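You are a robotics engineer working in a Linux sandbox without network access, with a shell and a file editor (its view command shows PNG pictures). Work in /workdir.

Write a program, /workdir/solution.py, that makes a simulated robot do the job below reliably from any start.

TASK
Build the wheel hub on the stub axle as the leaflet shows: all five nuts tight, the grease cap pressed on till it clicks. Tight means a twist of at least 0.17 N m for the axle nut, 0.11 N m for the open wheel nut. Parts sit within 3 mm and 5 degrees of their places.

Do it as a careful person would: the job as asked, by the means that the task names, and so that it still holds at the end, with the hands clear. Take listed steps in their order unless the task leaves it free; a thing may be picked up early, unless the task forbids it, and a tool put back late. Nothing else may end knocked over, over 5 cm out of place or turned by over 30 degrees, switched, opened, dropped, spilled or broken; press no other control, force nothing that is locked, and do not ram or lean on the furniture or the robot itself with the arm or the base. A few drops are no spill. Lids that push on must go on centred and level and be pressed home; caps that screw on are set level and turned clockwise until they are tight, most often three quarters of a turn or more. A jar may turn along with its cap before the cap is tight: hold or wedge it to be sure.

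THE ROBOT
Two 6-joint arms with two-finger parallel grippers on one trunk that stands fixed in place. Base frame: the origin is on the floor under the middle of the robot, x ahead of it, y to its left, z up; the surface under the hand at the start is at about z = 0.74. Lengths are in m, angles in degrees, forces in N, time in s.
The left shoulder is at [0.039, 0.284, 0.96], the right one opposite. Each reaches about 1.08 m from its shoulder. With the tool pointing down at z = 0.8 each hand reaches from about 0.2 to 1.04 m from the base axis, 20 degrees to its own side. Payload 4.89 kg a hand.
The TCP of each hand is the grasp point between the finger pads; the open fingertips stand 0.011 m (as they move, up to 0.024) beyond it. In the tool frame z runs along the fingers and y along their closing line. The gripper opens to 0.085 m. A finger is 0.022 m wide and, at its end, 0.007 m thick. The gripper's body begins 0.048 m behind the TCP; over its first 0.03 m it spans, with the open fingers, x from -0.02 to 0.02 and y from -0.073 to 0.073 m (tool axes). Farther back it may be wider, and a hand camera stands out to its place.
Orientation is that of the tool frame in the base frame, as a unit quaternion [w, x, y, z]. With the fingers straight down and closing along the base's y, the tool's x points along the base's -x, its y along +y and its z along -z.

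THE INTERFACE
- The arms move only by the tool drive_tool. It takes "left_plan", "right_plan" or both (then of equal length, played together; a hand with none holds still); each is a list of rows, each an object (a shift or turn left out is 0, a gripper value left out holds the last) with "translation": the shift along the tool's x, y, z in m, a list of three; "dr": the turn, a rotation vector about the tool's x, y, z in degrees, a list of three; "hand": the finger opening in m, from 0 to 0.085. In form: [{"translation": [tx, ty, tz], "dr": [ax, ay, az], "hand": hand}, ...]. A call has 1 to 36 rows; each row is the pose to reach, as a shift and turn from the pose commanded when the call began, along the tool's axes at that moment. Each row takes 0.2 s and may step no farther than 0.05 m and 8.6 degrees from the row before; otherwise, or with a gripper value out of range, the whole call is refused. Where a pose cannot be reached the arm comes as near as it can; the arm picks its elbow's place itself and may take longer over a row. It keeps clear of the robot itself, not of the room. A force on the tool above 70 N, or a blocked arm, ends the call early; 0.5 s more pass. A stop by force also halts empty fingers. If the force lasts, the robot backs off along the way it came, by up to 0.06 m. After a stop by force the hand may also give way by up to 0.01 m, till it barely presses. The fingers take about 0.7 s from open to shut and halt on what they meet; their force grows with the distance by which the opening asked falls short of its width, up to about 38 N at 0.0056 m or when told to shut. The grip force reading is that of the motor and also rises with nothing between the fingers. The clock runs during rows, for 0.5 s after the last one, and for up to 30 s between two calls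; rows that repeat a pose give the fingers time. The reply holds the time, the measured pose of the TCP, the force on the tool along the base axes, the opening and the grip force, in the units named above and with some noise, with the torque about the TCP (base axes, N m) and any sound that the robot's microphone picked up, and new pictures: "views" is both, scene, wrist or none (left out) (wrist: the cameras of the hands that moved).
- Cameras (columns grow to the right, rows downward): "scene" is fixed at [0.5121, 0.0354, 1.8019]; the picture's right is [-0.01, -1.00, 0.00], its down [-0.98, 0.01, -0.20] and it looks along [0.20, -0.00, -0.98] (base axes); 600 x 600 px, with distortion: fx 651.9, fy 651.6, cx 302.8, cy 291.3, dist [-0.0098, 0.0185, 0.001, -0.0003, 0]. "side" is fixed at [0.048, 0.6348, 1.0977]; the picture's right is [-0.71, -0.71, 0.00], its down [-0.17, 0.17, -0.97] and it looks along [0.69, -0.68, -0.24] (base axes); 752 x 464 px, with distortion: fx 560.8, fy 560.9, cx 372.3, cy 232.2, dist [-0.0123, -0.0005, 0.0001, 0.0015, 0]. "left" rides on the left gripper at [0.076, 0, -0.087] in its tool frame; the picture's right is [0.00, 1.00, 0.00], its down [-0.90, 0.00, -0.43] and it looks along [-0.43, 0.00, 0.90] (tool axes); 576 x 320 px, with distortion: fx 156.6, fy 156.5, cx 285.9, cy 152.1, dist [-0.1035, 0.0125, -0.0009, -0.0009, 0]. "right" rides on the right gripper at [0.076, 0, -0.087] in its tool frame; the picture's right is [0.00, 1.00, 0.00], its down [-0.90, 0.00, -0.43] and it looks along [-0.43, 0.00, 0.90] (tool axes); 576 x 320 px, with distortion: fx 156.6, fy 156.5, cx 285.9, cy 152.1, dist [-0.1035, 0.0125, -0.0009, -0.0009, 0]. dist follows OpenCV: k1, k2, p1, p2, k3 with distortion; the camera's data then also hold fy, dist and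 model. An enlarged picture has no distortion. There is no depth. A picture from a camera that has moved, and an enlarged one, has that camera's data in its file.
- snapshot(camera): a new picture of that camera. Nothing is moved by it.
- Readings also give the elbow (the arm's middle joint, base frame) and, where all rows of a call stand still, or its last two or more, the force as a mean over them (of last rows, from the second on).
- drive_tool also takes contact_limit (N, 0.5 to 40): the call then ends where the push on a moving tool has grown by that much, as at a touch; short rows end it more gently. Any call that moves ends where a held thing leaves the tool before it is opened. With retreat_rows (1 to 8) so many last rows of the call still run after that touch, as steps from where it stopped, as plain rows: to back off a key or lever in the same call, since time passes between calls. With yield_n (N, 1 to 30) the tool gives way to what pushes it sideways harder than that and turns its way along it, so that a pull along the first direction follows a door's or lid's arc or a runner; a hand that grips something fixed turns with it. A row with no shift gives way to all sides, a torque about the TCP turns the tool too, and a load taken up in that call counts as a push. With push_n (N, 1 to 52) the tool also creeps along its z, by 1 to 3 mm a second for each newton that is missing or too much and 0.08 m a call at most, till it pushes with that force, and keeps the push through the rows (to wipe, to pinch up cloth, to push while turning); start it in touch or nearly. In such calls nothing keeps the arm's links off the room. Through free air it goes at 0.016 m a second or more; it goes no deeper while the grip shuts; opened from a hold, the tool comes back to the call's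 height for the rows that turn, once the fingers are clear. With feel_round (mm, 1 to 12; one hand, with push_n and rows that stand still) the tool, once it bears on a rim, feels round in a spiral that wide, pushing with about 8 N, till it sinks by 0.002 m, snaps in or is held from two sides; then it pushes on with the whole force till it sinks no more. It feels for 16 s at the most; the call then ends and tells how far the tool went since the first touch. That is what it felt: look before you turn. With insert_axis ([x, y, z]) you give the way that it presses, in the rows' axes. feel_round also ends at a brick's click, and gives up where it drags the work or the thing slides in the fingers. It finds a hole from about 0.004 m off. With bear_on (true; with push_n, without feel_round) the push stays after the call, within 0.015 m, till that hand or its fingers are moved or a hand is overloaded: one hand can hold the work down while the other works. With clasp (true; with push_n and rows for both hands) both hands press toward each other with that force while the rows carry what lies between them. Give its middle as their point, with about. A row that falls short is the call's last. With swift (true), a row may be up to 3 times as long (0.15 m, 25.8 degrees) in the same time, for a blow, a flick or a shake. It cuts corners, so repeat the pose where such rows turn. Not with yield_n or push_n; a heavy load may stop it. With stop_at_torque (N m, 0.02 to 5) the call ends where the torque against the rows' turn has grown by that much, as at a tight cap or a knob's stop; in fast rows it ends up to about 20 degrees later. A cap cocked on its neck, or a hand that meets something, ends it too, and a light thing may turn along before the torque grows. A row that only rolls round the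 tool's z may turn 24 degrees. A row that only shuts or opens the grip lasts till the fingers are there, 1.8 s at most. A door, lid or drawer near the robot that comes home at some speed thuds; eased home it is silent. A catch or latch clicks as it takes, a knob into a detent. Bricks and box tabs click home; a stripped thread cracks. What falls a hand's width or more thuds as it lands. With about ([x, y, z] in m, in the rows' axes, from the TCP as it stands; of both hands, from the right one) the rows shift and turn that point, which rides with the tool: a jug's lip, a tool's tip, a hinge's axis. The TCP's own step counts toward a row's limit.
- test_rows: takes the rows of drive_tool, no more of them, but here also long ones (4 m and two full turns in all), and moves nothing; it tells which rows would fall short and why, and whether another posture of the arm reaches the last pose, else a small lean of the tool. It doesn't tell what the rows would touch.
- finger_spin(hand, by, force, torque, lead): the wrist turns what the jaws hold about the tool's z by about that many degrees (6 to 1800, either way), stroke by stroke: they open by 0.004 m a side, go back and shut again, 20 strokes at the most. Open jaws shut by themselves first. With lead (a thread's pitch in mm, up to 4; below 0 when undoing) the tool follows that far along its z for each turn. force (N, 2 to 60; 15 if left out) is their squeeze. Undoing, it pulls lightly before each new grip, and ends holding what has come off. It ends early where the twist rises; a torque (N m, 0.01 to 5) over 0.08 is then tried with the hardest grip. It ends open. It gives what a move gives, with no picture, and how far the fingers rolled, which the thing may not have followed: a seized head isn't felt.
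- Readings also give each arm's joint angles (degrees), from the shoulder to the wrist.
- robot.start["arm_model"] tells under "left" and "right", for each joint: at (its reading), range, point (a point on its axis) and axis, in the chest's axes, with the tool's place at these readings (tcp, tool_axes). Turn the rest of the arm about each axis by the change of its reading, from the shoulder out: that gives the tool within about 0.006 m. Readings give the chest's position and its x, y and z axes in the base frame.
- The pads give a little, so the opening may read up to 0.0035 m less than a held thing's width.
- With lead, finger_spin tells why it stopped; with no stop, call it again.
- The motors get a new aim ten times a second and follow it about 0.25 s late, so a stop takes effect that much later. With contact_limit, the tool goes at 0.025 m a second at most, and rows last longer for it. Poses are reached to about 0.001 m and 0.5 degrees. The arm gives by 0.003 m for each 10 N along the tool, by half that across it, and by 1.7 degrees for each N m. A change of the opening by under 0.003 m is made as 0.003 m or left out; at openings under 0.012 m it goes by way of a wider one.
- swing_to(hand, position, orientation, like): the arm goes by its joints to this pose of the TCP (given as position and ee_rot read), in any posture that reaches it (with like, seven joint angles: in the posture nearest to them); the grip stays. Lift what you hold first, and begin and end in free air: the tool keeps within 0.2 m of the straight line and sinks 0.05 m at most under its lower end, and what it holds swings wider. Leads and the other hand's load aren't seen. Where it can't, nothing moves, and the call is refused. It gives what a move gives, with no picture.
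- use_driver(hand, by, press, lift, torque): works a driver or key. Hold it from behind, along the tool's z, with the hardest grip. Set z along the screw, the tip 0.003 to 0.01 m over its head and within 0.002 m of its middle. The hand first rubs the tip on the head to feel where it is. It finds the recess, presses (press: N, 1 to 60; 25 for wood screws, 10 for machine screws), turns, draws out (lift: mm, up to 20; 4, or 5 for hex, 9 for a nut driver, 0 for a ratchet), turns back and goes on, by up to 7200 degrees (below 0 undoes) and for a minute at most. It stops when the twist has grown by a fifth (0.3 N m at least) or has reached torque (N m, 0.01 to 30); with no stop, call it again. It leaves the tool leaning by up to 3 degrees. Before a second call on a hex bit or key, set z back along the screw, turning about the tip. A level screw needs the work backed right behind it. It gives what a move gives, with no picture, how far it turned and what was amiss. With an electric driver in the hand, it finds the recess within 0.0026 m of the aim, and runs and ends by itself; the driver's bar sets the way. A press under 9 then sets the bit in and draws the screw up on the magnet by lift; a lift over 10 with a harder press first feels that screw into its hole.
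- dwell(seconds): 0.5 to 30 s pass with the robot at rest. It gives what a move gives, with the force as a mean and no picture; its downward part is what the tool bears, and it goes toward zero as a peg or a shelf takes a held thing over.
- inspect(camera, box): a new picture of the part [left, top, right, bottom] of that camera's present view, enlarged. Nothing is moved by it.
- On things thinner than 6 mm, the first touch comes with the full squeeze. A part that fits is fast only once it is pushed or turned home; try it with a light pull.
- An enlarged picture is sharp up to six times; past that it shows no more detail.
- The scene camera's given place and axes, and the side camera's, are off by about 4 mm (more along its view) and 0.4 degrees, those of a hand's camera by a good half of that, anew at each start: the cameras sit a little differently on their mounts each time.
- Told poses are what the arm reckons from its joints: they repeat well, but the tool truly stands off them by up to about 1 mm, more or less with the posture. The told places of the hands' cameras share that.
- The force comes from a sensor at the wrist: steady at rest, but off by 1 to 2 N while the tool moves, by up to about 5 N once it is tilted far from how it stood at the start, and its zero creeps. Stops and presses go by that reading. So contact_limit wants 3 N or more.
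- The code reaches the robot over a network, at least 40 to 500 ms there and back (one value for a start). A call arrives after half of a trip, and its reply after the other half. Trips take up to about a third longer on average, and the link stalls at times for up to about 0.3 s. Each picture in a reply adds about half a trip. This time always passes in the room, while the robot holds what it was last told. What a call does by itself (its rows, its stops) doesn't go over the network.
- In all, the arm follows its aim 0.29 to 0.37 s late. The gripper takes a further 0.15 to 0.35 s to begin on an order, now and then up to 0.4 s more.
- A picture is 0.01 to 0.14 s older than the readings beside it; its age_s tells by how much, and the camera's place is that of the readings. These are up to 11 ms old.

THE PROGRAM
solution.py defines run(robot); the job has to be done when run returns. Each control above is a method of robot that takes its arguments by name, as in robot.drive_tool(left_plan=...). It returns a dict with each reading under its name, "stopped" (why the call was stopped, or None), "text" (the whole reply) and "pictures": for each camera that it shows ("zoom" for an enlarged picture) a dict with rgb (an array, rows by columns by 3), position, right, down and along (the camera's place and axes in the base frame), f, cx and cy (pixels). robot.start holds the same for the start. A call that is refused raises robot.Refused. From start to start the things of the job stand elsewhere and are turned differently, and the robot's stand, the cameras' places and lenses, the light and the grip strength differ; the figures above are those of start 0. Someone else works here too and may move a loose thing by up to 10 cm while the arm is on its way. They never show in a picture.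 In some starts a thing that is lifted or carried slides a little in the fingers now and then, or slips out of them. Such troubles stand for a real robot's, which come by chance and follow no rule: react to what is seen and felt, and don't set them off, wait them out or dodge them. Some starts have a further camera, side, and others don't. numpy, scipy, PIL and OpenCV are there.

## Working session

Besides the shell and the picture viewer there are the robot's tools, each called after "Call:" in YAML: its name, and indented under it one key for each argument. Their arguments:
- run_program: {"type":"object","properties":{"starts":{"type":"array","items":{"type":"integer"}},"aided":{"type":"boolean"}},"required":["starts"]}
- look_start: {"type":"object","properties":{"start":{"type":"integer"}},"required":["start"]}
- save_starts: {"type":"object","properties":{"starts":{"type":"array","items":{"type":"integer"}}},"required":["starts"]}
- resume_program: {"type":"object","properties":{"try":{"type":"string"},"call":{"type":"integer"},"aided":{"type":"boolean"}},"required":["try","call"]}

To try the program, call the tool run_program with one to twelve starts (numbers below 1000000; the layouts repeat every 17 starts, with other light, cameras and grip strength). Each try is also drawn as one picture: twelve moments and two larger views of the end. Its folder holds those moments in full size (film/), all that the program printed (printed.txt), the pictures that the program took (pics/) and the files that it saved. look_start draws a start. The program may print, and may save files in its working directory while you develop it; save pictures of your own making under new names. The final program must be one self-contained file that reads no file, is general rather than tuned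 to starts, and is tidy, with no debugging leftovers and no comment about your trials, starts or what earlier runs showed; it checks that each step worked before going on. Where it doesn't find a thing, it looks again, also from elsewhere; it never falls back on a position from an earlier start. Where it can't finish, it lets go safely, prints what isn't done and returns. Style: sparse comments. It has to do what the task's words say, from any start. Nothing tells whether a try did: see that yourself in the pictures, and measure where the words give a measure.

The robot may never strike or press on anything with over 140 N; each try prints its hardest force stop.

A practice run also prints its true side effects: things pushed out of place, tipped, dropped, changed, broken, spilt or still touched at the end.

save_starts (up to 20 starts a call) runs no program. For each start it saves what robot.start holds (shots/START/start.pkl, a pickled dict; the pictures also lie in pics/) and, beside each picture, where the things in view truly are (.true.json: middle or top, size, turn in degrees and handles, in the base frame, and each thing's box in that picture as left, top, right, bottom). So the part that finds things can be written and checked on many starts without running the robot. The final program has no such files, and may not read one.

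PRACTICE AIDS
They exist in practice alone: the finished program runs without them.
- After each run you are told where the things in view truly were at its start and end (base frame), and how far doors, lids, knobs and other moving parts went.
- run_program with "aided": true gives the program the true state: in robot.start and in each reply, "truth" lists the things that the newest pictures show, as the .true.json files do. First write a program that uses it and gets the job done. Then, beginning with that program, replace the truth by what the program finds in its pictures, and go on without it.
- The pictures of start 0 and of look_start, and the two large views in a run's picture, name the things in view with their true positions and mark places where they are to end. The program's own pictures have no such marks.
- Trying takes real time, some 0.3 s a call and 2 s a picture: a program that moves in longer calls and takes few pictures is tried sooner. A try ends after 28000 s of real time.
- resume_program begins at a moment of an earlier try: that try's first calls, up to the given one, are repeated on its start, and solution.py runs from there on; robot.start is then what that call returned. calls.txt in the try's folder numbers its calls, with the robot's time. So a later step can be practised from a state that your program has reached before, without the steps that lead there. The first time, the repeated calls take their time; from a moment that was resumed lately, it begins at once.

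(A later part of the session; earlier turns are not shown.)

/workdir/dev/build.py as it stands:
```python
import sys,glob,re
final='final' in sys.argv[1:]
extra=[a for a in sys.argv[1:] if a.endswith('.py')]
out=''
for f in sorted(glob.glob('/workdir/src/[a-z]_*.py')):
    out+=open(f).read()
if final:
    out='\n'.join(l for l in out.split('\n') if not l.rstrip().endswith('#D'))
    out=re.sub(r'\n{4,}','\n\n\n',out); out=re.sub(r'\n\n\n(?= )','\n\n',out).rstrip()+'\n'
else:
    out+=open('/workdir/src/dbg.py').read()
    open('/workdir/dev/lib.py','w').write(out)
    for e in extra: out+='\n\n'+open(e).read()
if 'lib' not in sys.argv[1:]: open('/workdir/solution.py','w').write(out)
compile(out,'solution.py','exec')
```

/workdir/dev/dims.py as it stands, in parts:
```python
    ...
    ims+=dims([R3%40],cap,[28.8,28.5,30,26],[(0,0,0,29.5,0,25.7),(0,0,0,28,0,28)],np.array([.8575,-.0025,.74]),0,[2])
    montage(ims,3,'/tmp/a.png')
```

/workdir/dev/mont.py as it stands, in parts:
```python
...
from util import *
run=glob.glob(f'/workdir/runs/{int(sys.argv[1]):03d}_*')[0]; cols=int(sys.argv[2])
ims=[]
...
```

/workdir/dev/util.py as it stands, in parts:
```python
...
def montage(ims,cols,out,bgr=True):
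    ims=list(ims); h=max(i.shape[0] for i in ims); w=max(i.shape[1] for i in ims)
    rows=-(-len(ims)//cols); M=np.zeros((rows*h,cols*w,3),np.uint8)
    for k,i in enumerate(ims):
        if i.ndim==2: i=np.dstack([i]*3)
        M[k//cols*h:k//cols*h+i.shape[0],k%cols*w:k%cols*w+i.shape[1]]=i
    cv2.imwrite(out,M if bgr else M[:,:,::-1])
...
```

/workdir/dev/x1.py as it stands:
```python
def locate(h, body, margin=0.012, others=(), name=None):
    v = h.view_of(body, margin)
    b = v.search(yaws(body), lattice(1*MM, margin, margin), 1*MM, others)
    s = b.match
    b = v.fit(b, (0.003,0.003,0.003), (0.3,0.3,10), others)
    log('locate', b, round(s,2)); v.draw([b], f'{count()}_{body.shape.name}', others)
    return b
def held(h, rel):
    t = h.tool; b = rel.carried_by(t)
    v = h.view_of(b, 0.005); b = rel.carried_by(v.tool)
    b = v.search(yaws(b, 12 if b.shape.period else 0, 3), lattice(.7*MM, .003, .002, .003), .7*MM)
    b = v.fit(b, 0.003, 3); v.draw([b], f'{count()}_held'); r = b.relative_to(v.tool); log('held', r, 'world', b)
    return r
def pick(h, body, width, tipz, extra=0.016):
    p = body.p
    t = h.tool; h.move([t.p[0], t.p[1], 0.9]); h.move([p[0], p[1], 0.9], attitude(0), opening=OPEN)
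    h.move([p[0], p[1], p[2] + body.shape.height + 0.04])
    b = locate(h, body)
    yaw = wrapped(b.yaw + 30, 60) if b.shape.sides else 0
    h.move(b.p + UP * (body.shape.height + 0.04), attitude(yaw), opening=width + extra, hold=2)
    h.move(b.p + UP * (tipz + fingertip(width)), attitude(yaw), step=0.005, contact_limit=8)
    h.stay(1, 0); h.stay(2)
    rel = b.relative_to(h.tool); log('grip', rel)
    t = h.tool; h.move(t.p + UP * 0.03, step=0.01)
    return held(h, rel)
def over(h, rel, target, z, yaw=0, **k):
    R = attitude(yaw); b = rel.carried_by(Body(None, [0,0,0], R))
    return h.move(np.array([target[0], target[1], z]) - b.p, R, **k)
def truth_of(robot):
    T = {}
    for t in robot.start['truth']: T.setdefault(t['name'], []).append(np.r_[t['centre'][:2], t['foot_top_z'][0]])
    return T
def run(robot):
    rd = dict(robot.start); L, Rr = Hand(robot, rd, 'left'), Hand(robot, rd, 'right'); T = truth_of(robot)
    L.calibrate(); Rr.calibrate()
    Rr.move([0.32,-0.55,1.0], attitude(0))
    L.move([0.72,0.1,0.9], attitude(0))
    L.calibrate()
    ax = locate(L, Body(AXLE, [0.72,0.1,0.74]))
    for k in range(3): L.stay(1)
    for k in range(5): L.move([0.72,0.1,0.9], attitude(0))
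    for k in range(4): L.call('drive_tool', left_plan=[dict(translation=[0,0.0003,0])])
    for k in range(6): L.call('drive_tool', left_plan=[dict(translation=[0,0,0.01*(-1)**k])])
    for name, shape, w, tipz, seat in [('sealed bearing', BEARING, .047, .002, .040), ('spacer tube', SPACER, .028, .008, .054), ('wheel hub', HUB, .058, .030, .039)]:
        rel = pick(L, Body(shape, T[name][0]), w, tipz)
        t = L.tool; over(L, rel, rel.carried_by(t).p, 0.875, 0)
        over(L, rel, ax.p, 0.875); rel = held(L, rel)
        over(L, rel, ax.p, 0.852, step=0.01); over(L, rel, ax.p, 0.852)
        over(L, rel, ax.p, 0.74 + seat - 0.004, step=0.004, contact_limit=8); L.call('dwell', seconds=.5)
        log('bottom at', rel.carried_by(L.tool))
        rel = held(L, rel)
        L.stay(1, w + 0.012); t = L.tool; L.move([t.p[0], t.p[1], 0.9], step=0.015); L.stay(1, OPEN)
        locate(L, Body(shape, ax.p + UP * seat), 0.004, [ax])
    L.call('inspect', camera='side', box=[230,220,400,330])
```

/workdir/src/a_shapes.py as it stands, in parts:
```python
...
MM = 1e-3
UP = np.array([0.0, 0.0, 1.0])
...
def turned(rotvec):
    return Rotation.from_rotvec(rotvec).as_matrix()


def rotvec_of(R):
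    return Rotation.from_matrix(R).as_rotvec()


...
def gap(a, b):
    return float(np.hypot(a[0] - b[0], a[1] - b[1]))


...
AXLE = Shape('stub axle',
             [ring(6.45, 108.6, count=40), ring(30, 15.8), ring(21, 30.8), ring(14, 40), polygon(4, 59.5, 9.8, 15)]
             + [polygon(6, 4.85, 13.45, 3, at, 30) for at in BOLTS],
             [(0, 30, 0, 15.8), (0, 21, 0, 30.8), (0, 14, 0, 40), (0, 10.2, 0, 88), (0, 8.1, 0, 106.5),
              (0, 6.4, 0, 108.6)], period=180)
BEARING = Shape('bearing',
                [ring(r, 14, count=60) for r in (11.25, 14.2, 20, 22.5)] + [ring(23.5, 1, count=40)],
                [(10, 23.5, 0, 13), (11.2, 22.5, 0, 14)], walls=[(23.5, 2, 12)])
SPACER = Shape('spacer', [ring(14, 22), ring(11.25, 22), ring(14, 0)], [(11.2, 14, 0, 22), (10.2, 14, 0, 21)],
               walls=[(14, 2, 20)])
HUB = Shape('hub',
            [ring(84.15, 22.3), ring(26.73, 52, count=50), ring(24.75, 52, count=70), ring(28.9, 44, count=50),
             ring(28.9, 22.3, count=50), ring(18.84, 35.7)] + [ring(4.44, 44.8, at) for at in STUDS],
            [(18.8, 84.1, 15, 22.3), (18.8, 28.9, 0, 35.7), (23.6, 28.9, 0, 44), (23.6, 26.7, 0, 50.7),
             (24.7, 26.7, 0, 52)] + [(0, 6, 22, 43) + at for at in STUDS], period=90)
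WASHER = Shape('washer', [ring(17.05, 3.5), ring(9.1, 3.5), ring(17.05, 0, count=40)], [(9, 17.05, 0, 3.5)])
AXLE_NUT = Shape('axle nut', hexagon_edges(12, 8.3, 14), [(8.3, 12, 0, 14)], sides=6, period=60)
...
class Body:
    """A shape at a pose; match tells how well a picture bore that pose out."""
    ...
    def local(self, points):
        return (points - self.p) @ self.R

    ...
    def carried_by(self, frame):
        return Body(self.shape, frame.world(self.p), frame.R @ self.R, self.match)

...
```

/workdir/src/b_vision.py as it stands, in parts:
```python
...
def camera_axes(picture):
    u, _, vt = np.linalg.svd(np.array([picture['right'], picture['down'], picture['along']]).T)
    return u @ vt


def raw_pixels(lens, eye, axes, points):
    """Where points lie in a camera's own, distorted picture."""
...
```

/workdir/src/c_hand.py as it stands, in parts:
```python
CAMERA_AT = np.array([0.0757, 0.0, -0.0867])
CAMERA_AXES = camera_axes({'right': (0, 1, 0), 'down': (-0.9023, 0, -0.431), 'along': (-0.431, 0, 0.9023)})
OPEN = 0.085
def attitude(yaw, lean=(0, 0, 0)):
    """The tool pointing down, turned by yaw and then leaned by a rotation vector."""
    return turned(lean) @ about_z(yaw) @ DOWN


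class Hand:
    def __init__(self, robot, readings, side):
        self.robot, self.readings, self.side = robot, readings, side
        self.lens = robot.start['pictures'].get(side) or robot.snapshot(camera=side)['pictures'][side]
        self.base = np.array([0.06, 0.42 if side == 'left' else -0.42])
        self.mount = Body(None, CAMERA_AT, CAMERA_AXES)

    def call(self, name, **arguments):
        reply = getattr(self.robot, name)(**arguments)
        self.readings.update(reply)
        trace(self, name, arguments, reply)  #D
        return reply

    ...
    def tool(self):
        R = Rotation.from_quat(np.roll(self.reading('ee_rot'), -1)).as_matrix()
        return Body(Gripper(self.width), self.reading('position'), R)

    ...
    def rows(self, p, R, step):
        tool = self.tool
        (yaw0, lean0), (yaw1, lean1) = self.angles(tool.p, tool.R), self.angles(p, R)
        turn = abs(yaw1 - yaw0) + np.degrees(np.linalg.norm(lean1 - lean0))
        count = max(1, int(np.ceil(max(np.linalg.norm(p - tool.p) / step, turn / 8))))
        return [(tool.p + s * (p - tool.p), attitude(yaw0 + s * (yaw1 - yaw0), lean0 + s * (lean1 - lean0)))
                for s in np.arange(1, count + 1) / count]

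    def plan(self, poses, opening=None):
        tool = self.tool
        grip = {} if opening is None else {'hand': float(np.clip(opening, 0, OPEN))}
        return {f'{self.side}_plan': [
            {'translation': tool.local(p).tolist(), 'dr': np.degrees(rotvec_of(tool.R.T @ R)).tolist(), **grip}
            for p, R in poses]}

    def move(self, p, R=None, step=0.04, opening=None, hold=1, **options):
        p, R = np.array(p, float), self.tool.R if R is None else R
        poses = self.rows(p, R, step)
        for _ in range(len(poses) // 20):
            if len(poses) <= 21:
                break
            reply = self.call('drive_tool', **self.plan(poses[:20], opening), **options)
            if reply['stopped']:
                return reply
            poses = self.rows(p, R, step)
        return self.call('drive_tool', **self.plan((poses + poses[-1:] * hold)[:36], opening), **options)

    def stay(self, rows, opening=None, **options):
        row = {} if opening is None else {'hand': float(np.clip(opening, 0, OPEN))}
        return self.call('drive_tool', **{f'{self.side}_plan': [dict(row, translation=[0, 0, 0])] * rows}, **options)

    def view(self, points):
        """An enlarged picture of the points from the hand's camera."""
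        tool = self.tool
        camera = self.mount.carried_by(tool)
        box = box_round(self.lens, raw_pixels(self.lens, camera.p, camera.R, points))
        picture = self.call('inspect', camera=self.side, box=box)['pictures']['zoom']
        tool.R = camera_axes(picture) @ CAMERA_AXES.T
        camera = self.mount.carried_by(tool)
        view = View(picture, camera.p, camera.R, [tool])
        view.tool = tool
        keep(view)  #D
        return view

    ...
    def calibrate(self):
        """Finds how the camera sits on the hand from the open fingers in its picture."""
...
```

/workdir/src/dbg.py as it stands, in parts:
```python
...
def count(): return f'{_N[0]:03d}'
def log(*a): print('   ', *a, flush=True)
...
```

```bash
cd /workdir; head -90 runs/005_start0/printed.txt | cut -c1-230; ls runs/005_start0 | tr '\n' ' '; cat > dev/dm.py <<'E'
import sys,glob; sys.path.insert(0,'/workdir/dev')
from util import *
run=glob.glob(f'/workdir/runs/{int(sys.argv[1]):03d}_*')[0]
ims=[]
for a in sys.argv[2:]:
    if '-' in a and a.replace('-','').isdigit():
        lo,hi=map(int,a.split('-')); fs=[f for f in sorted(glob.glob(f'{run}/**/dbg_*.jpg',recursive=True)) if lo<=int(f.split('dbg_')[1].split('_')[0])<=hi]
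    else: fs=sorted(glob.glob(f'{run}/**/dbg_{int(a):03d}*.jpg' if a.isdigit() else f'{run}/**/*{a}*g',recursive=True))
    ims+=[cv2.imread(f) for f in fs]
ims=[i if i.shape[0]<=320 else cv2.resize(i,None,fx=320/i.shape[0],fy=320/i.shape[0],interpolation=cv2.INTER_AREA) for i in ims]
montage(ims,min(3,len(ims)),'/tmp/a.png')
E
python3 dev/dm.py 5 0-100
```

```text
    mount left [-5.65  2.15  5.79] [-0.13  0.04  0.13] 0.9913793103448276
    mount right [ 0.8   1.1  -0.04] [ 0.12  0.02 -0.18] 1.0
[3] 3.6 R drive_ n12   [ 319.8 -549.3  999.7] yaw 0.0 [ 0.1 -0. ] F [ 0.5  0.7 -0.1] T [-0.1   0.07  0.01] w 85.3 g 0.0 
[4] 6.4 L drive_ n10   [720.  100.2 900. ] yaw 0.0 [ 0. -0.] F [-1.1 -0.1  0.2] T [ 0.03 -0.16 -0.01] w 85.3 g 0.0 
    mount left [-5.67  2.16  5.67] [-0.14  0.07  0.13] 0.9741379310344828
    locate <stub axle [721.3  99.1 739.4] yaw -0.1 lean [-0.1 -0.1] m 0.98> 0.68
[7] 8.1 L drive_ n1   [720.  100.4 900.2] yaw 0.0 [ 0. -0.] F [-0.8 -0.1  0.1] T [ 0.   -0.1  -0.01] w 85.3 g 0.0 
[8] 9.1 L drive_ n1   [720.  100.4 900.2] yaw 0.0 [ 0. -0.] F [-0.8 -0.1  0.1] T [ 0.03 -0.09 -0.02] w 85.3 g 0.0 
[9] 10.0 L drive_ n1   [720.  100.4 900.2] yaw 0.0 [ 0. -0.] F [-0.8 -0.1  0.1] T [ 0.02 -0.1  -0.01] w 85.3 g 0.0 
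[10] 11.2 L drive_ n2   [719.7  99.3 899.9] yaw 0.0 [ 0. -0.] F [-0.8  0.2 -0.1] T [-0.01 -0.11 -0.01] w 85.3 g 0.0 
[11] 12.4 L drive_ n2   [720.  100.1 899.9] yaw -0.0 [ 0. -0.] F [-0.4 -0.3 -0.4] T [ 0.04 -0.04  0.  ] w 85.3 g 0.1 
[12] 13.5 L drive_ n2   [720.  100.1 899.9] yaw -0.0 [ 0. -0.] F [-0.4 -0.1 -0.3] T [ 0.01 -0.04  0.  ] w 85.3 g 0.2 
[13] 14.7 L drive_ n2   [720.  100.1 899.9] yaw -0.0 [ 0. -0.] F [-0.5 -0.3 -0.2] T [ 0.05 -0.07  0.  ] w 85.3 g 0.0 
[14] 15.9 L drive_ n2   [720.  100.1 899.9] yaw -0.0 [ 0. -0.] F [-0.5 -0.2 -0.3] T [ 0.02 -0.05  0.  ] w 85.3 g 0.0 
[15] 16.9 L drive_ n1   [720.  100.1 899.9] yaw -0.0 [ 0. -0.] F [-0.5 -0.3 -0.2] T [ 0.04 -0.05  0.  ] w 85.3 g 0.0 
[16] 17.8 L drive_ n1   [720.  100.1 899.9] yaw -0.0 [ 0. -0.] F [-0.3 -0.5 -0.4] T [ 0.07 -0.04  0.  ] w 85.3 g 0.0 
[17] 18.8 L drive_ n1   [720.8 101.  899.9] yaw 0.0 [ 0. -0.] F [-0.7 -1.4 -0.3] T [ 0.21 -0.1   0.  ] w 85.3 g 0.0 
[18] 19.8 L drive_ n1   [720.7 100.9 900. ] yaw -0.0 [ 0. -0.] F [-0.7 -1.4 -0.4] T [ 0.2  -0.11  0.  ] w 85.3 g 0.0 
[19] 20.7 L drive_ n1   [720.7 100.7 890.4] yaw -0.0 [ 0.  -0.1] F [ 0.2 -0.6  0.4] T [0.08 0.03 0.  ] w 85.3 g 0.0 
[20] 21.7 L drive_ n1   [720.3 101.2 900.2] yaw 0.0 [ 0. -0.] F [-0.5 -0.8 -0.1] T [ 0.12 -0.07 -0.01] w 85.3 g 0.1 
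[21] 22.7 L drive_ n1   [720.8 101.2 890.4] yaw 0.0 [ 0.  -0.1] F [-0.4 -1.   1.1] T [ 0.15 -0.05  0.01] w 85.3 g 0.0 
[22] 23.6 L drive_ n1   [720.6 101.3 899.8] yaw 0.0 [ 0. -0.] F [-0.2 -0.3  0. ] T [ 0.05 -0.03 -0.01] w 85.3 g 0.1 
[23] 24.6 L drive_ n1   [720.6 101.3 890.3] yaw 0.0 [ 0.  -0.1] F [-0.8 -1.1  0.8] T [ 0.13 -0.13  0.01] w 85.3 g 0.0 
[24] 25.6 L drive_ n1   [720.4 101.4 900.4] yaw -0.0 [ 0. -0.] F [-0.1 -0.8 -0.9] T [ 0.12 -0.01 -0.02] w 85.3 g 0.1 
[25] 26.8 L drive_ n2   [720.4 101.4 900.1] yaw -0.0 [ 0. -0.] F [ 0.  -1.1 -0.9] T [ 0.15  0.   -0.03] w 85.3 g 0.1 
[26] 29.1 L drive_ n8 h85  [ 644.6 -131.   899.8] yaw 0.0 [ 0. -0.] F [0.3 0.4 0. ] T [-0.05  0.05 -0.01] w 85.3 g 0.0 
[27] 30.7 L drive_ n4   [ 645.2 -131.2  794. ] yaw 0.0 [ 0. -0.] F [ 0.1 -0.9 -0.1] T [0.14 0.01 0.01] w 85.3 g 0.0 
    locate <bearing [ 654.7 -139.2  740.6] yaw -0.0 lean [ 0. -0.] m 0.04> 0.03
[29] 32.2 L drive_ n3 h63  [ 654.3 -139.2  794.4] yaw -0.0 [ 0. -0.] F [-0.6 -0.7 -0.2] T [ 0.09 -0.12 -0.01] w 63.3 g 0.0 
[30] 34.7 L drive_ n8  {'contact_limit': 8} [ 655.5 -139.5  765.6] yaw -0.1 [-0.3 -0.1] F [-1.1 -0.5  4.5] T [ 0.03 -0.03 -0.02] w 63.6 g 0.8 
[31] 36.5 L drive_ n1 h0  [ 655.4 -138.4  763.8] yaw -0.1 [-0.1 -0.1] F [-0.4 -0.5  2.6] T [ 0.02 -0.04  0.  ] w 0.0 g 31.0 
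[32] 37.7 L drive_ n2   [ 655.5 -138.5  764. ] yaw -0.1 [-0.1 -0.1] F [-0.2 -0.2  0.4] T [ 0.06  0.   -0.01] w 0.0 g 31.2 
    grip <bearing [ 0.8 -0.6 23.4] yaw 179.9 lean [-0.1  0.1] m 0.04>
[33] 39.7 L drive_ n5   [ 655.4 -138.8  794.1] yaw 0.0 [-0.1 -0.1] F [-0.5 -0.9 -0.6] T [ 0.15 -0.07 -0.02] w 0.0 g 30.5 
    held <bearing [ 4.4 -1.8 21.9] yaw 179.9 lean [0.6 0.2] m 0.17> world <bearing [ 651.  -140.7  772.2] yaw 0.0 lean [-0.7  0.1] m 0.17>
[35] 41.5 L drive_ n4   [ 655.3 -139.4  897.3] yaw -0.0 [-0.1 -0.2] F [ 0.2 -0.4 -1. ] T [ 0.07  0.02 -0.01] w 0.0 g 30.9 
[36] 43.8 L drive_ n8   [726.  101.1 897.3] yaw -0.1 [0.2 0.3] F [-0.1 -0.9 -0.2] T [ 0.12 -0.02 -0.01] w 0.0 g 30.6 
    held <bearing [ 1.7  0.1 21.9] yaw 179.9 lean [0.6 0.4] m 0.09> world <bearing [724.2 101.3 875.4] yaw 0.0 lean [-0.4  0.7] m 0.09>
[38] 45.6 L drive_ n4   [722.5  99.1 873.6] yaw -0.1 [-0.2 -0.1] F [-0.2 -0.7  0.5] T [ 0.1  -0.04  0.02] w 0.0 g 30.2 
[39] 46.8 L drive_ n2   [723.5  99.1 873.5] yaw -0.1 [ 0.3 -0.1] F [ 0.2 -0.4  0.2] T [0.04 0.01 0.01] w 0.0 g 30.7 
[40] 48.1 L drive_ n20  {'contact_limit': 8} [723.6  99.1 871.8] yaw -0.1 [ 0.3 -0. ] F [-0.5  0.   1.7] T [ 0.01 -0.07  0.01] w 0.0 g 30.4 stopped in row 4 (left hand): the force on the tool changed by as much as was asked; the c
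[41] 49.1 L dwell   {'seconds': 0.5} [723.6  99.1 871.8] yaw -0.1 [ 0.3 -0.1] F [-0.3 -0.   1. ] T [ 0.   -0.05  0.02] w 0.0 g 31.2 
    bottom at <bearing [721.9  99.4 849.9] yaw -0.0 lean [-0.3  0.3] m 0.09>
    held <bearing [ 4.7  1.6 21.9] yaw 179.9 lean [0.1 1.2] m 0.22> world <bearing [718.9 100.8 849.9] yaw -0.0 lean [0.1 1.2] m 0.22>
[43] 51.1 L drive_ n1 h59  [723.6  99.2 872. ] yaw 0.2 [ 0.3 -0.1] F [ 0.3 -0.5  0.6] T [0.09 0.05 0.01] w 59.6 g 0.1 
[44] 52.5 L drive_ n3   [723.5  99.  899.9] yaw 0.2 [ 0.3 -0.1] F [ 0.7 -0.7  0.1] T [0.09 0.1  0.  ] w 59.6 g 0.1 
[45] 54.0 L drive_ n1 h85  [723.4  99.  899.9] yaw 0.2 [ 0.3 -0.1] F [ 0.6 -0.7  0.3] T [ 0.11  0.1  -0.01] w 85.3 g 0.1 
    locate <bearing [717.4  99.  779.2] yaw 0.3 lean [-0.  0.] m 0.20> 0.19
[47] 55.4 L drive_ n2   [723.5  99.  899.9] yaw 0.2 [ 0.3 -0.1] F [ 0.6 -0.7  0.5] T [0.09 0.08 0.  ] w 85.3 g 0.0 
[48] 57.4 L drive_ n6 h85  [640.5 -58.4 901. ] yaw 0.3 [-0.1  0.5] F [ 0.9 -0.5  0. ] T [0.08 0.12 0.  ] w 85.3 g 0.0 
[49] 58.9 L drive_ n4   [641.7 -58.  801.5] yaw 0.3 [-0.1  0.5] F [-0.2 -0.6  0.8] T [ 0.08 -0.02  0.02] w 85.3 g 0.1 
    locate <spacer [642.  -58.1 740.2] yaw 0.0 lean [-0.  -0.1] m 0.97> 0.54
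[51] 61.2 L drive_ n3 h44  [642.2 -58.1 802.6] yaw -0.2 [-0.2 -0.3] F [ 0.4 -0.3  0.6] T [ 0.02  0.04 -0.01] w 44.4 g 0.0 
[52] 63.5 L drive_ n8  {'contact_limit': 8} [642.5 -58.5 771.7] yaw -0.2 [-0.1  0.1] F [-0.5 -0.2  0.7] T [ 0.03 -0.07  0.01] w 44.4 g 0.1 
[53] 65.8 L drive_ n1 h0  [642.4 -58.5 771.8] yaw -0.2 [0.1 0.1] F [ 0.4 -0.4  0.8] T [0.07 0.06 0.02] w 27.6 g 38.3 
[54] 67.0 L drive_ n2   [642.4 -58.5 771.8] yaw -0.2 [0.1 0.1] F [ 0.6 -0.4  1. ] T [0.05 0.06 0.01] w 27.6 g 38.3 
    grip <spacer [ 0.3  0.3 31.6] yaw 179.7 lean [ 0.1 -0.2] m 0.97>
[55] 68.7 L drive_ n5   [641.8 -58.1 801.6] yaw -0.2 [0.1 0.1] F [ 0.4 -0.6 -0.3] T [0.08 0.05 0.  ] w 27.6 g 38.1 
    held <spacer [ 0.2  0.  31.4] yaw 179.7 lean [ 0.2 -0.4] m 0.98> world <spacer [641.5 -58.  770.2] yaw 0.0 lean [-0.1 -0.3] m 0.98>
[57] 70.5 L drive_ n4   [641.8 -58.3 906.5] yaw -0.2 [0.1 0.1] F [ 0.5 -1.2 -0.6] T [ 0.18  0.07 -0.01] w 27.6 g 37.9 
[58] 72.5 L drive_ n6   [720.6 100.  906.7] yaw 0.3 [0.1 0.1] F [-0.7 -1.8 -0.7] T [ 0.25 -0.12  0.  ] w 27.6 g 38.1 
    held <spacer [ 0.2  0.  31.5] yaw 179.7 lean [ 0.2 -0.4] m 1.00> world <spacer [720.4 100.1 875.2] yaw 0.5 lean [-0.  -0.3] m 1.00>
[60] 74.2 L drive_ n4   [721.6  99.1 883.4] yaw 0.2 [-0.3 -0.3] F [-0.2 -0.4 -0.5] T [ 0.07 -0.04  0.02] w 27.6 g 37.9 
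[61] 75.4 L drive_ n2   [721.7  98.9 883.2] yaw -0.2 [0.1 0.1] F [ 0.5  0.  -0.5] T [0.   0.09 0.  ] w 27.6 g 37.6 
[62] 79.5 L drive_ n17  {'contact_limit': 8} [721.2  99.7 821.3] yaw -0.2 [0.1 0.1] F [ 0.3 -0.7  0.4] T [0.08 0.07 0.01] w 27.6 g 37.7 
[63] 80.6 L dwell   {'seconds': 0.5} [721.2  99.7 821.5] yaw -0.2 [0.1 0.1] F [ 0.4 -0.5  0.4] T [0.07 0.07 0.  ] w 27.6 g 37.4 
    bottom at <spacer [720.9  99.8 790. ] yaw 0.0 lean [-0.1 -0.3] m 1.00>
    held <spacer [ 0.3  0.  31.4] yaw 179.7 lean [ 0.2 -0.2] m 0.73> world <spacer [720.8  99.8 790.1] yaw -0.0 lean [-0.1 -0.1] m 0.73>
[65] 82.2 L drive_ n1 h40  [721.2  99.7 821.5] yaw -0.2 [0.1 0.1] F [ 0.4 -0.5  0.7] T [0.08 0.08 0.  ] w 40.4 g 0.1 
[66] 84.4 L drive_ n7   [721.2  99.4 900.1] yaw -0.2 [0.1 0.1] F [ 0.3  0.1 -0.5] T [-0.02  0.04 -0.01] w 40.4 g 0.1 
[67] 85.9 L drive_ n1 h85  [721.2  99.3 900.1] yaw -0.2 [0.1 0.1] F [ 0.2  0.1 -0.4] T [-0.02  0.03 -0.01] w 85.3 g 0.1 
    locate <spacer [716.   99.4 793.2] yaw 0.1 lean [-0. -0.] m 0.15> 0.39
[69] 87.3 L drive_ n2   [721.2  99.3 900.1] yaw -0.2 [0.1 0.1] F [ 0.1 -0.1 -0.6] T [0.   0.01 0.  ] w 85.3 g 0.0 
[70] 89.7 L drive_ n8 h85  [658.1 340.6 899.4] yaw 0.2 [ 0. -0.] F [ 0.5 -1.2 -0.2] T [0.18 0.06 0.01] w 85.3 g 0.0 
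[71] 91.1 L drive_ n3   [658.7 340.9 832.1] yaw 0.2 [-0.   0.1] F [-0.5 -0.7  0.3] T [ 0.1  -0.08  0.02] w 85.3 g 0.0 
    locate <hub [659.9 341.  740.4] yaw 27.4 lean [-0.  -0.1] m 0.88> 0.7
[73] 92.9 L drive_ n3 h74  [660.2 340.8 832.2] yaw 0.2 [ 0. -0.] F [-0.6 -1.   0.2] T [ 0.16 -0.07  0.01] w 74.4 g 0.0 
[74] 95.7 L drive_ n10  {'contact_limit': 8} [660.1 341.5 790.2] yaw -0.1 [-0.  -0.2] F [-0.4 -0.1  0. ] T [ 0.03 -0.05  0.02] w 74.4 g 0.0 
[75] 97.9 L drive_ n1 h0  [660.2 341.3 790.2] yaw -0.2 [-0.  -0.3] F [-0.3 -0.5  0.2] T [-0.04 -0.08  0.02] w 57.6 g 38.1 
[76] 99.1 L drive_ n2   [660.2 341.3 790.2] yaw -0.2 [-0.  -0.3] F [-0.  -0.7  0.4] T [-0.03  0.03  0.05] w 57.6 g 37.4 
    grip <hub [ 0.6 -0.3 49.8] yaw 152.4 lean [0.  0.2] m 0.88>
[77] 100.8 L drive_ n5   [660.1 341.4 820.3] yaw -0.1 [-0.1 -0.2] F [ 0.2 -0.5 -7.1] T [0.07 0.02 0.01] w 57.6 g 37.6 
    held <hub [ 0.4 -0.2 49.5] yaw 152.3 lean [ 0.1 -0.1] m 0.89> world <hub [659.9 341.2 770.8] yaw 27.5 lean [-0.1 -0.3] m 0.89>
[79] 102.7 L drive_ n4   [659.9 341.4 924.1] yaw -0.1 [0.  0.1] F [-0.1 -1.  -7.1] T [ 0.14 -0.04  0.  ] w 57.6 g 37.4 
[80] 105.0 L drive_ n8   [721.6  99.2 924. ] yaw -0.1 [ 0.1 -0.2] F [-0.2  0.3 -6.8] T [-0.02 -0.03  0.01] w 57.6 g 37.8 
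    held <hub [ 0.3 -0.2 49.5] yaw 152.2 lean [ 0.1 -0.2] m 0.84> world <hub [721.4  99.1 874.5] yaw 27.6 lean [ 0.  -0.4] m 0.84>
[82] 106.8 L drive_ n4   [722.3  99.4 901.6] yaw -0.1 [ 0.2 -0.2] F [ 0.3 -0.4 -6.4] T [0.07 0.04 0.01] w 57.6 g 37.7 
[83] 108.0 L drive_ n2   [721.6  99.5 901.5] yaw -0.1 [-0.3  0.3] F [-0.1 -0.8 -6.6] T [ 0.12 -0.02  0.01] w 57.6 g 37.9 
[84] 113.0 L drive_ n21  {'contact_limit': 8} [721.   99.7 824.4] yaw 0.3 [-0.   0.1] F [-0.2 -0.5 -6.7] T [ 0.08 -0.03  0.01] w 57.6 g 38.0 
[85] 114.0 L dwell   {'seconds': 0.5} [720.9  99.7 824.5] yaw 0.3 [-0.   0.1] F [ 0.  -0.5 -6.6] T [0.08 0.   0.01] w 57.6 g 37.8 
calls.txt dbg_001_fingers.jpg dbg_002_fingers.jpg dbg_005_fingers.jpg dbg_006_stub axle.jpg dbg_028_bearing.jpg dbg_034_held.jpg dbg_037_held.jpg dbg_042_held.jpg dbg_046_bearing.jpg dbg_050_spacer.jpg dbg_056_held.jpg dbg_059_held.jpg dbg_064_held.jpg dbg_068_spacer.jpg dbg_072_hub.jpg dbg_078_held.jpg dbg_081_held.jpg dbg_086_held.jpg dbg_090_hub.jpg film film.png pics printed.txt solution.py view_001.pkl view_002.pkl view_005.pkl view_006.pkl view_028.pkl view_034.pkl view_037.pkl view_042.pkl view_046.pkl view_050.pkl view_056.pkl view_059.pkl view_064.pkl view_068.pkl view_072.pkl view_078.pkl view_081.pkl view_086.pkl view_090.pkl 
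```

View /tmp/a.png

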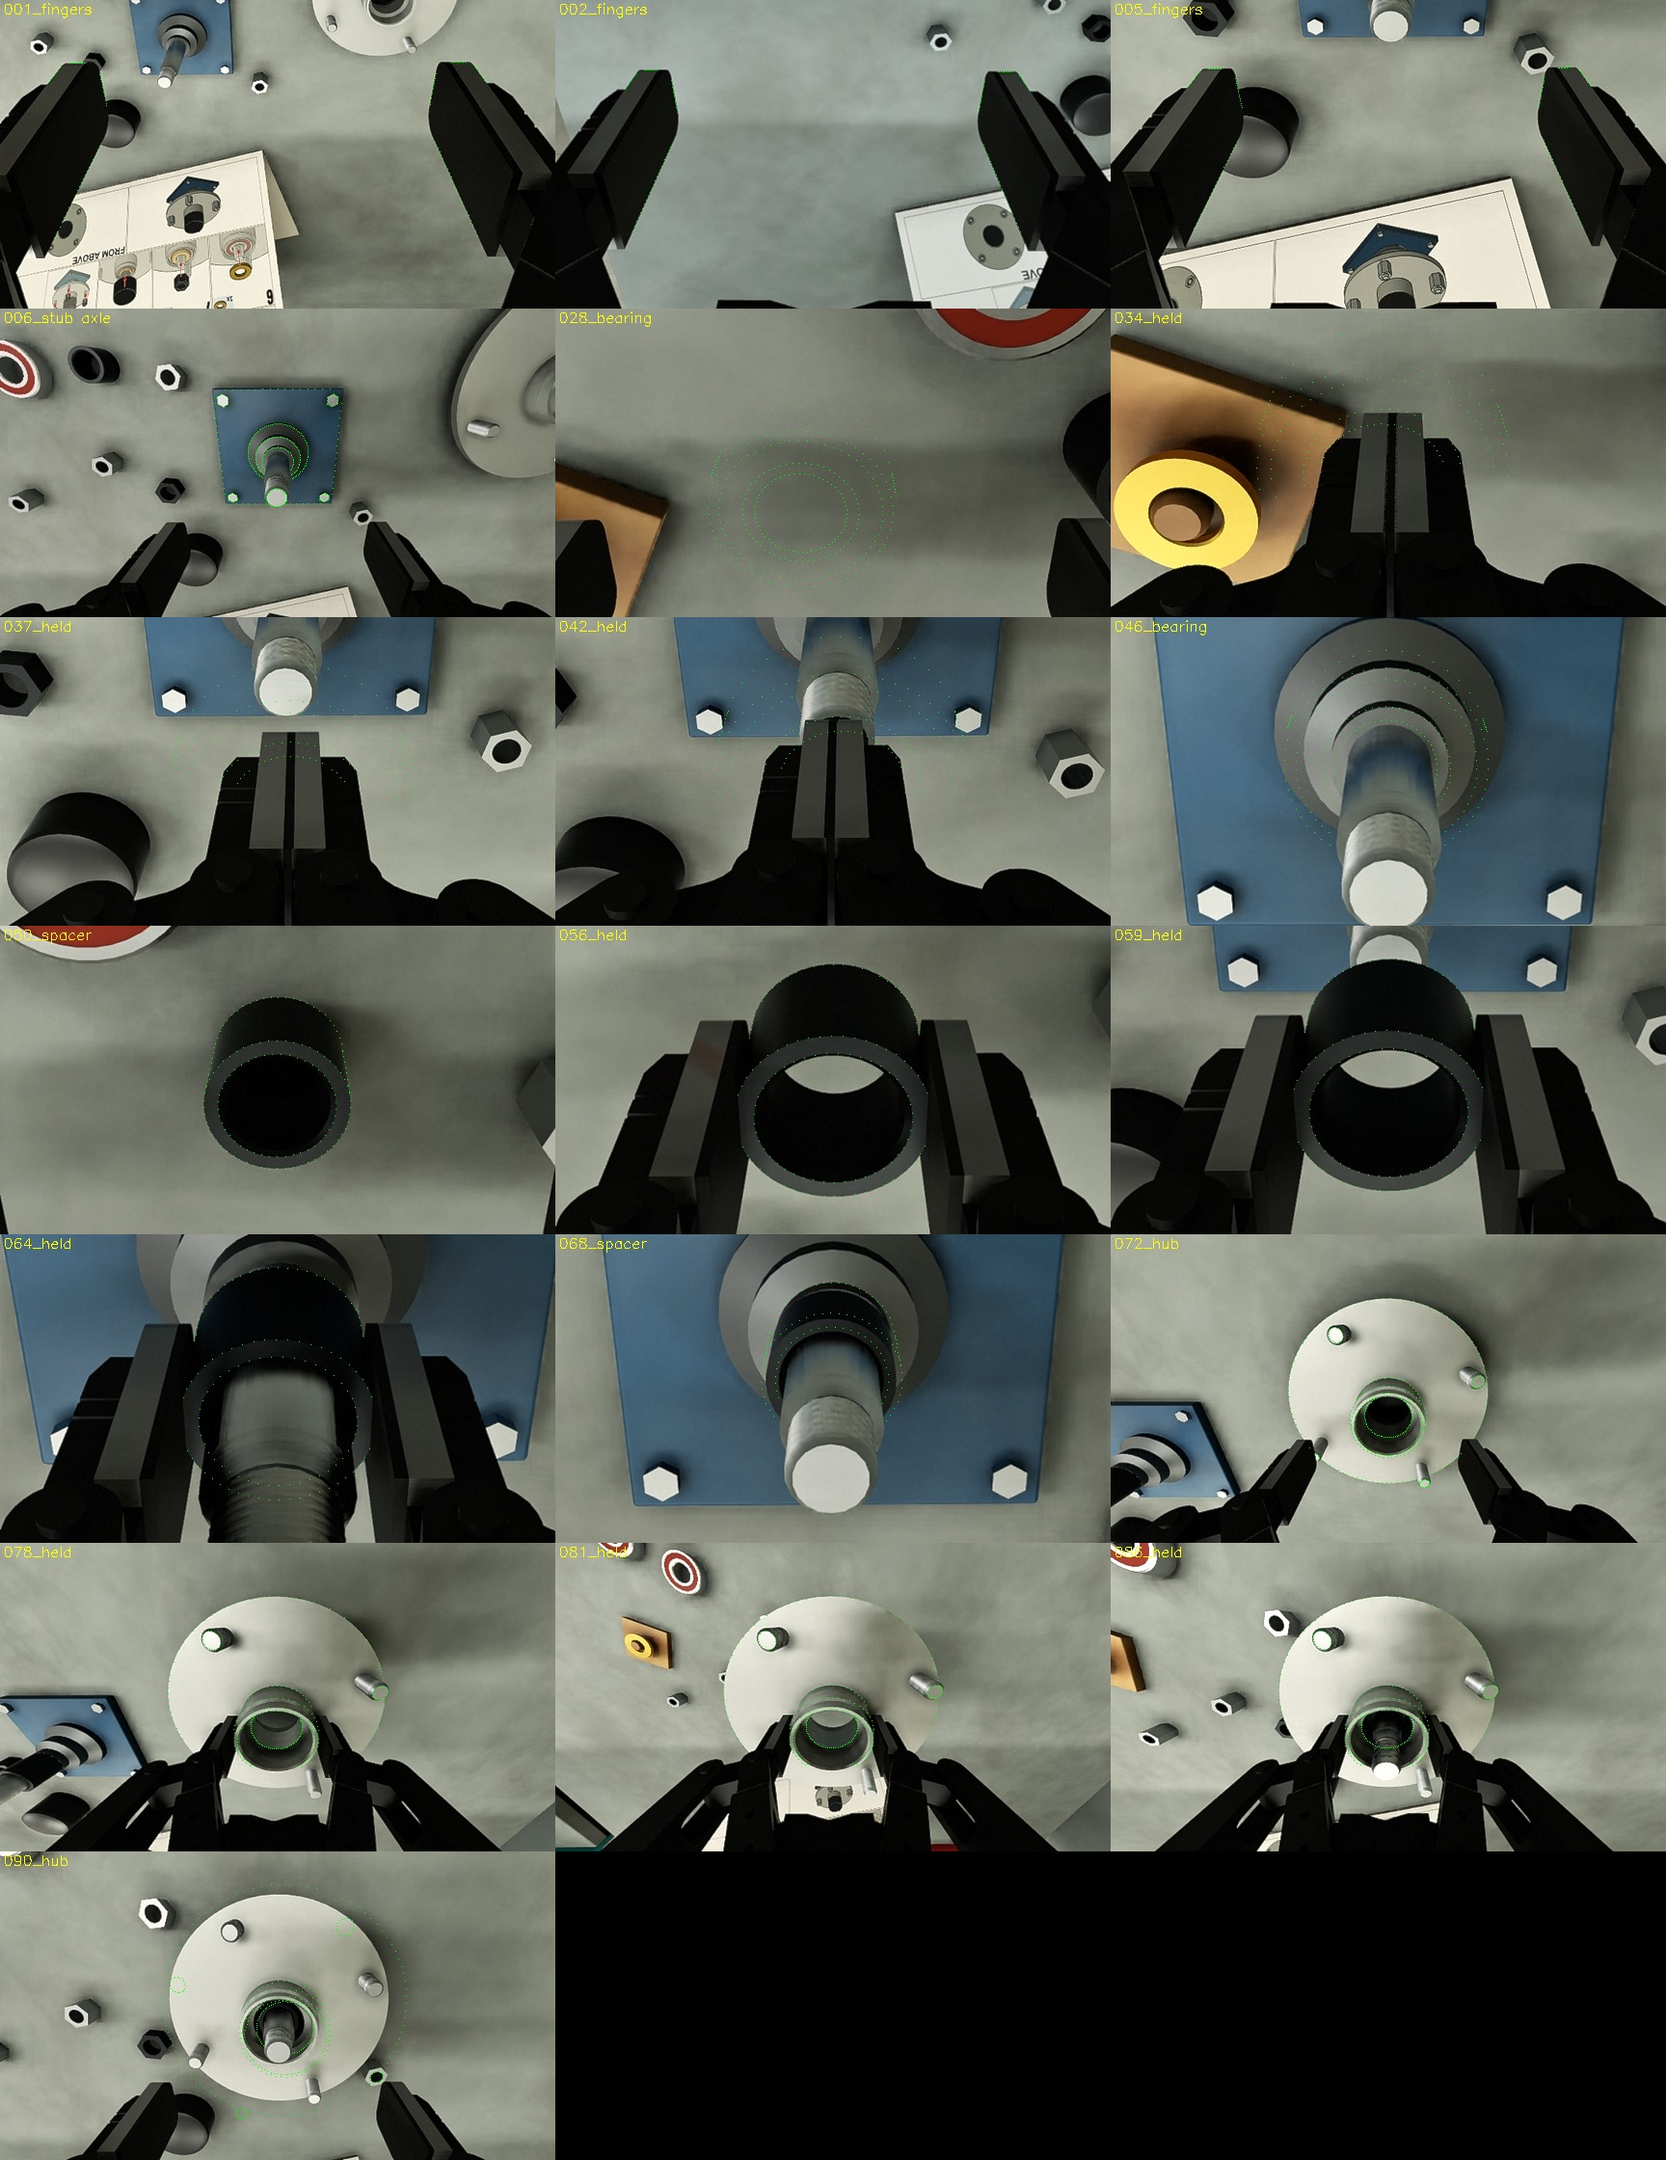

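```bash
cd /workdir; python3 - <<'E'
s=open('src/c_hand.py').read()
s=s.replace("""        self.mount = Body(None, CAMERA_AT, CAMERA_AXES)
""","""        self.mount = Body(None, CAMERA_AT, CAMERA_AXES)
        self.aim = self.tool
""")
s=s.replace("""        tool = self.tool
        (yaw0, lean0)""","""        tool = self.aim
        (yaw0, lean0)""")
s=s[:s.index("    def plan(self")]+'''    def plan(self, poses, opening=None):
        grip = {} if opening is None else {'hand': float(np.clip(opening, 0, OPEN))}
        return {f'{self.side}_plan': [
            {'translation': self.aim.local(p).tolist(), 'dr': np.degrees(rotvec_of(self.aim.R.T @ R)).tolist(), **grip}
            for p, R in poses]}

    def drive(self, poses, opening=None, **options):
        """Plays the poses, and keeps track of the commanded pose, from which the next rows count."""
        reply = self.call('drive_tool', **self.plan(poses, opening), **options)
        (p, R), tool = poses[-1], self.tool
        shift, turn = tool.p - p, rotvec_of(tool.R @ R.T)
        if reply['stopped'] or np.linalg.norm(shift) > 2 * MM or np.linalg.norm(turn) > np.radians(1):
            self.aim = tool
        else:
            self.aim = Body(None, p + shift / 4, turned(turn / 4) @ R)
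        return reply

    def move(self, p, R=None, step=0.04, opening=None, hold=1, **options):
        p, R = np.array(p, float), self.aim.R if R is None else R
        poses = self.rows(p, R, step)
        for _ in range(len(poses) // 20):
            reply = self.drive(poses[:20], opening, **options)
            poses = self.rows(p, R, step)
            if reply['stopped']:
                return reply
        return self.drive((poses + poses[-1:] * hold)[:36], opening, **options)

    def stay(self, rows, opening=None, **options):
        aim = self.aim
        reply = self.call('drive_tool', **self.plan([(aim.p, aim.R)] * rows, opening), **options)
        if 'push_n' in options or reply['stopped']:
            self.aim = self.tool
        return reply

'''+s[s.index("    def view(self, points)"):]
open('src/c_hand.py','w').write(s)
s=open('dev/x1.py').read()
s=s[:s.index('def run(')]
s=s.replace("    b = locate(h, body)\n","""    b = locate(h, body)
    if b.match < 0.6:
        r = h.call('snapshot', camera='left'); name = NAMES[body.shape.name]
        c = [np.r_[t['centre'][:2], t['foot_top_z'][0]] for t in r['truth'] if t['name'] == name]
        return pick(h, Body(body.shape, min(c, key=lambda q: gap(q, body.p))), width, tipz, extra)
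""")
s+='''
NAMES = {'bearing':'sealed bearing','spacer':'spacer tube','hub':'wheel hub','washer':'thrust washer','axle nut':'axle nut','grease cap':'grease cap','wheel nut':'open wheel nut'}
def side(L, P, k=60):
    lens = L.robot.start['pictures']['side']
    u = raw_pixels(lens, lens['position'], camera_axes(lens), np.array([P]))[0]
    r = L.call('inspect', camera='side', box=[int(u[0]-k*1.6), int(u[1]-k), int(u[0]+k*1.6), int(u[1]+k)])
    cv2.imwrite(f'dbg_{count()}_side.jpg', r['pictures']['zoom']['rgb'][:, :, ::-1])
    log([(t['name'], t['centre'], t['yaw'], t['tilt'], t['foot_top_z']) for t in r.get('truth', []) if gap(t['centre'], P) < 0.09])
'''
open('dev/xc.py','w').write(s)
open('dev/x1.py','w').write('''
def run(robot):
    rd = dict(robot.start); L, Rr = Hand(robot, rd, 'left'), Hand(robot, rd, 'right'); T = truth_of(robot)
    L.calibrate()
    Rr.move([0.32,-0.55,1.0], attitude(0))
    L.move([0.72,0.1,0.9], attitude(0))
    ax = locate(L, Body(AXLE, [0.72,0.1,0.74])); Z = ax.p[2]
    on = [ax]
    for shape, i, w, tipz, seat, down in [(BEARING, 0, .047, .002, .040, .036), (SPACER, 0, .028, .008, .054, .05), (HUB, 0, .058, .030, .039, .034),
                 (BEARING, 1, .047, .007, .076, .08), (WASHER, 0, .034, -.001, .09, .088)]:
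        rel = pick(L, Body(shape, T[NAMES[shape.name]][i]), w, tipz)
        t = L.tool; over(L, rel, rel.carried_by(t).p, 0.875, 0)
        over(L, rel, ax.p, 0.875); rel = held(L, rel)
        over(L, rel, ax.p, 0.852, step=0.01)
        over(L, rel, ax.p, Z + down, step=0.004, contact_limit=8); L.call('dwell', seconds=.5)
        log('bottom at', rel.carried_by(L.tool))
        L.stay(1, w + 0.012); t = L.tool; L.move([t.p[0], t.p[1], 0.89], step=0.015); L.stay(1, OPEN)
        on.append(locate(L, Body(shape, ax.p + UP * seat), 0.004, on)); side(L, ax.p + UP * 0.08)
    rel = pick(L, Body(AXLE_NUT, T['axle nut'][0]), .024, .004)
    t = L.tool; over(L, rel, rel.carried_by(t).p, 0.875, 0)
    over(L, rel, ax.p, 0.875); rel = held(L, rel)
    over(L, rel, ax.p, 0.852, step=0.01)
    over(L, rel, ax.p, 0.835, step=0.001, contact_limit=5); L.call('dwell', seconds=.5)
    log('bottom at', rel.carried_by(L.tool)); side(L, ax.p + UP * 0.11, 40)
    L.call('finger_spin', hand='left', by=720, lead=1.5, torque=0.25); L.aim = L.tool; side(L, ax.p + UP * 0.11, 40)
    L.call('finger_spin', hand='left', by=1800, lead=1.5, torque=0.25); L.aim = L.tool; side(L, ax.p + UP * 0.11, 40)
''')
E
python3 dev/build.py dev/xc.py dev/x1.py
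```

```text
(no output)
```

Call:
run_program:
  starts: [0]
  aided: true

```text
start 0: the program ran to its end; ended at 299 s after 130 calls; force stops 0; side effects: none; picture: runs/006_start0/film.png
truly, at the start (base frame, m): sealed bearing middle [0.645, -0.131, 0.747], turned -77.0 degrees; sealed bearing middle [0.553, -0.16, 0.747], turned 85.0 degrees; spacer tube middle [0.641, -0.058, 0.751], turned 158.0 degrees; wheel hub middle [0.659, 0.341, 0.766], turned -17.0 degrees; thrust washer middle [0.675, -0.215, 0.759], turned -114.0 degrees; axle nut middle [0.764, -0.02, 0.747], turned -126.0 degrees; grease cap middle [0.857, -0.003, 0.756], turned 91.0 degrees; open wheel nut middle [0.732, -0.076, 0.749], turned 72.0 degrees; open wheel nut middle [0.793, 0.194, 0.749], turned -164.0 degrees; open wheel nut middle [0.651, 0.006, 0.749], turned -173.0 degrees; open wheel nut middle [0.774, -0.18, 0.749], turned 67.0 degrees; washer peg middle [0.675, -0.215, 0.751], turned -114.0 degrees
truly, at the end (base frame, m): sealed bearing middle [0.72, 0.1, 0.787], turned -77.0 degrees; sealed bearing middle [0.72, 0.1, 0.823], turned 84.0 degrees; spacer tube middle [0.72, 0.1, 0.805], turned 158.0 degrees; wheel hub middle [0.658, 0.346, 0.766], turned -31.0 degrees; thrust washer middle [0.721, 0.1, 0.832], turned -114.0 degrees; axle nut middle [0.72, 0.1, 0.842], turned -139.0 degrees; grease cap middle [0.857, -0.003, 0.756], turned 91.0 degrees; open wheel nut middle [0.732, -0.076, 0.749], turned 72.0 degrees; open wheel nut middle [0.793, 0.194, 0.749], turned -164.0 degrees; open wheel nut middle [0.651, 0.006, 0.749], turned -173.0 degrees; open wheel nut middle [0.774, -0.18, 0.749], turned 67.0 degrees; washer peg middle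 [0.675, -0.215, 0.751], turned -114.0 degrees; leaflet middle [1.069, 0.023, 0.873], turned -73.0 degrees
w -149.8 lean [ 0.4 -0.3] m 0.95> world <axle nut [764.9 -19.8 770.2] yaw -6.6 lean [-0.2 -0.5] m 0.95>
[120] 168.5 L drive_ n4   [765.2 -19.8 903.3] yaw 0.2 [-0.1  0.3] F [ 0.3 -1.7 -1. ] T [0.25 0.05 0.01] w 24.0 g 38.0 
[121] 170.3 L drive_ n5   [721.5  99.1 903.2] yaw 0.3 [0.1 0.1] F [ 0.6 -1.2 -0.2] T [0.18 0.07 0.02] w 24.0 g 37.6 
    held <axle nut [ 0.2 -0.  28.1] yaw -149.9 lean [ 0.4 -0.4] m 1.00> world <axle nut [721.3  99.1 875.1] yaw -29.9 lean [-0.3 -0.3] m 1.00>
[123] 172.0 L drive_ n4   [721.6  99.1 880.3] yaw 0.3 [0.1 0.1] F [ 0.2 -1.2  0.3] T [0.17 0.03 0.02] w 24.0 g 37.8 
[124] 174.9 L drive_ n19  {'contact_limit': 5} [720.9  99.6 871. ] yaw 0.3 [0.2 0.1] F [-0.8 -0.9  0.5] T [0.19 0.   0.02] w 24.0 g 37.8 stopped in row 11 (left hand): the force on the tool changed by as much as was asked; the commanded pose now lies on the row's line, as far along as the tool got
[125] 176.0 L dwell   {'seconds': 0.5} [720.9  99.6 871. ] yaw 0.2 [0.2 0.2] F [-2.4 -0.7  0.6] T [0.16 0.04 0.03] w 24.0 g 38.0 
    bottom at <axle nut [720.6  99.7 842.9] yaw -29.9 lean [-0.2 -0.1] m 1.00>
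    [('sealed bearing', [0.72, 0.1, 0.787], -77.0, 0, [0.78, 0.794]), ('sealed bearing', [0.72, 0.1, 0.823], 84.0, 0, [0.816, 0.83]), ('spacer tube', [0.72, 0.1, 0.805], 158.0, 0, [0.794, 0.816]), ('thrust washer', [0.721, 0.1, 0.832], -114.0, 0, [0.83, 0.833]), ('axle nut', [0.72, 0.1, 0.849], -150.0, 0, [0.842, 0.856])]
[127] 229.6 L finger   {'hand': 'left', 'by': 720, 'lead': 1.5, 'torque': 0.25} [720.3  99.3 868. ] yaw 0.5 [ 0.8 -0.2] F [ 0.1 -1.1 -0.3] T [0.13 0.02 0.02] w 36.0 g 0.0 fingers rolled: 720.0 | strokes: 6
    [('sealed bearing', [0.72, 0.1, 0.787], -77.0, 0, [0.78, 0.794]), ('sealed bearing', [0.72, 0.1, 0.823], 84.0, 0, [0.816, 0.83]), ('spacer tube', [0.72, 0.1, 0.805], 158.0, 0, [0.794, 0.816]), ('thrust washer', [0.721, 0.1, 0.832], -114.0, 0, [0.83, 0.833]), ('axle nut', [0.72, 0.1, 0.846], -150.0, 0, [0.839, 0.853])]
[129] 298.6 L finger   {'hand': 'left', 'by': 1800, 'lead': 1.5, 'torque': 0.25} [719.9  99.8 863.4] yaw -169.3 [ 0.3 -1. ] F [-0.7 -0.5  0.1] T [ 0.08 -0.11  0.01] w 36.0 g 0.0 fingers rolled: 1070.0 | strokes: 7
    [('sealed bearing', [0.72, 0.1, 0.787], -77.0, 0, [0.78, 0.794]), ('sealed bearing', [0.72, 0.1, 0.823], 84.0, 0, [0.816, 0.83]), ('spacer tube', [0.72, 0.1, 0.805], 158.0, 0, [0.794, 0.816]), ('thrust washer', [0.721, 0.1, 0.832], -114.0, 0, [0.83, 0.833]), ('axle nut', [0.72, 0.1, 0.842], -139.0, 0, [0.835, 0.849])]
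```

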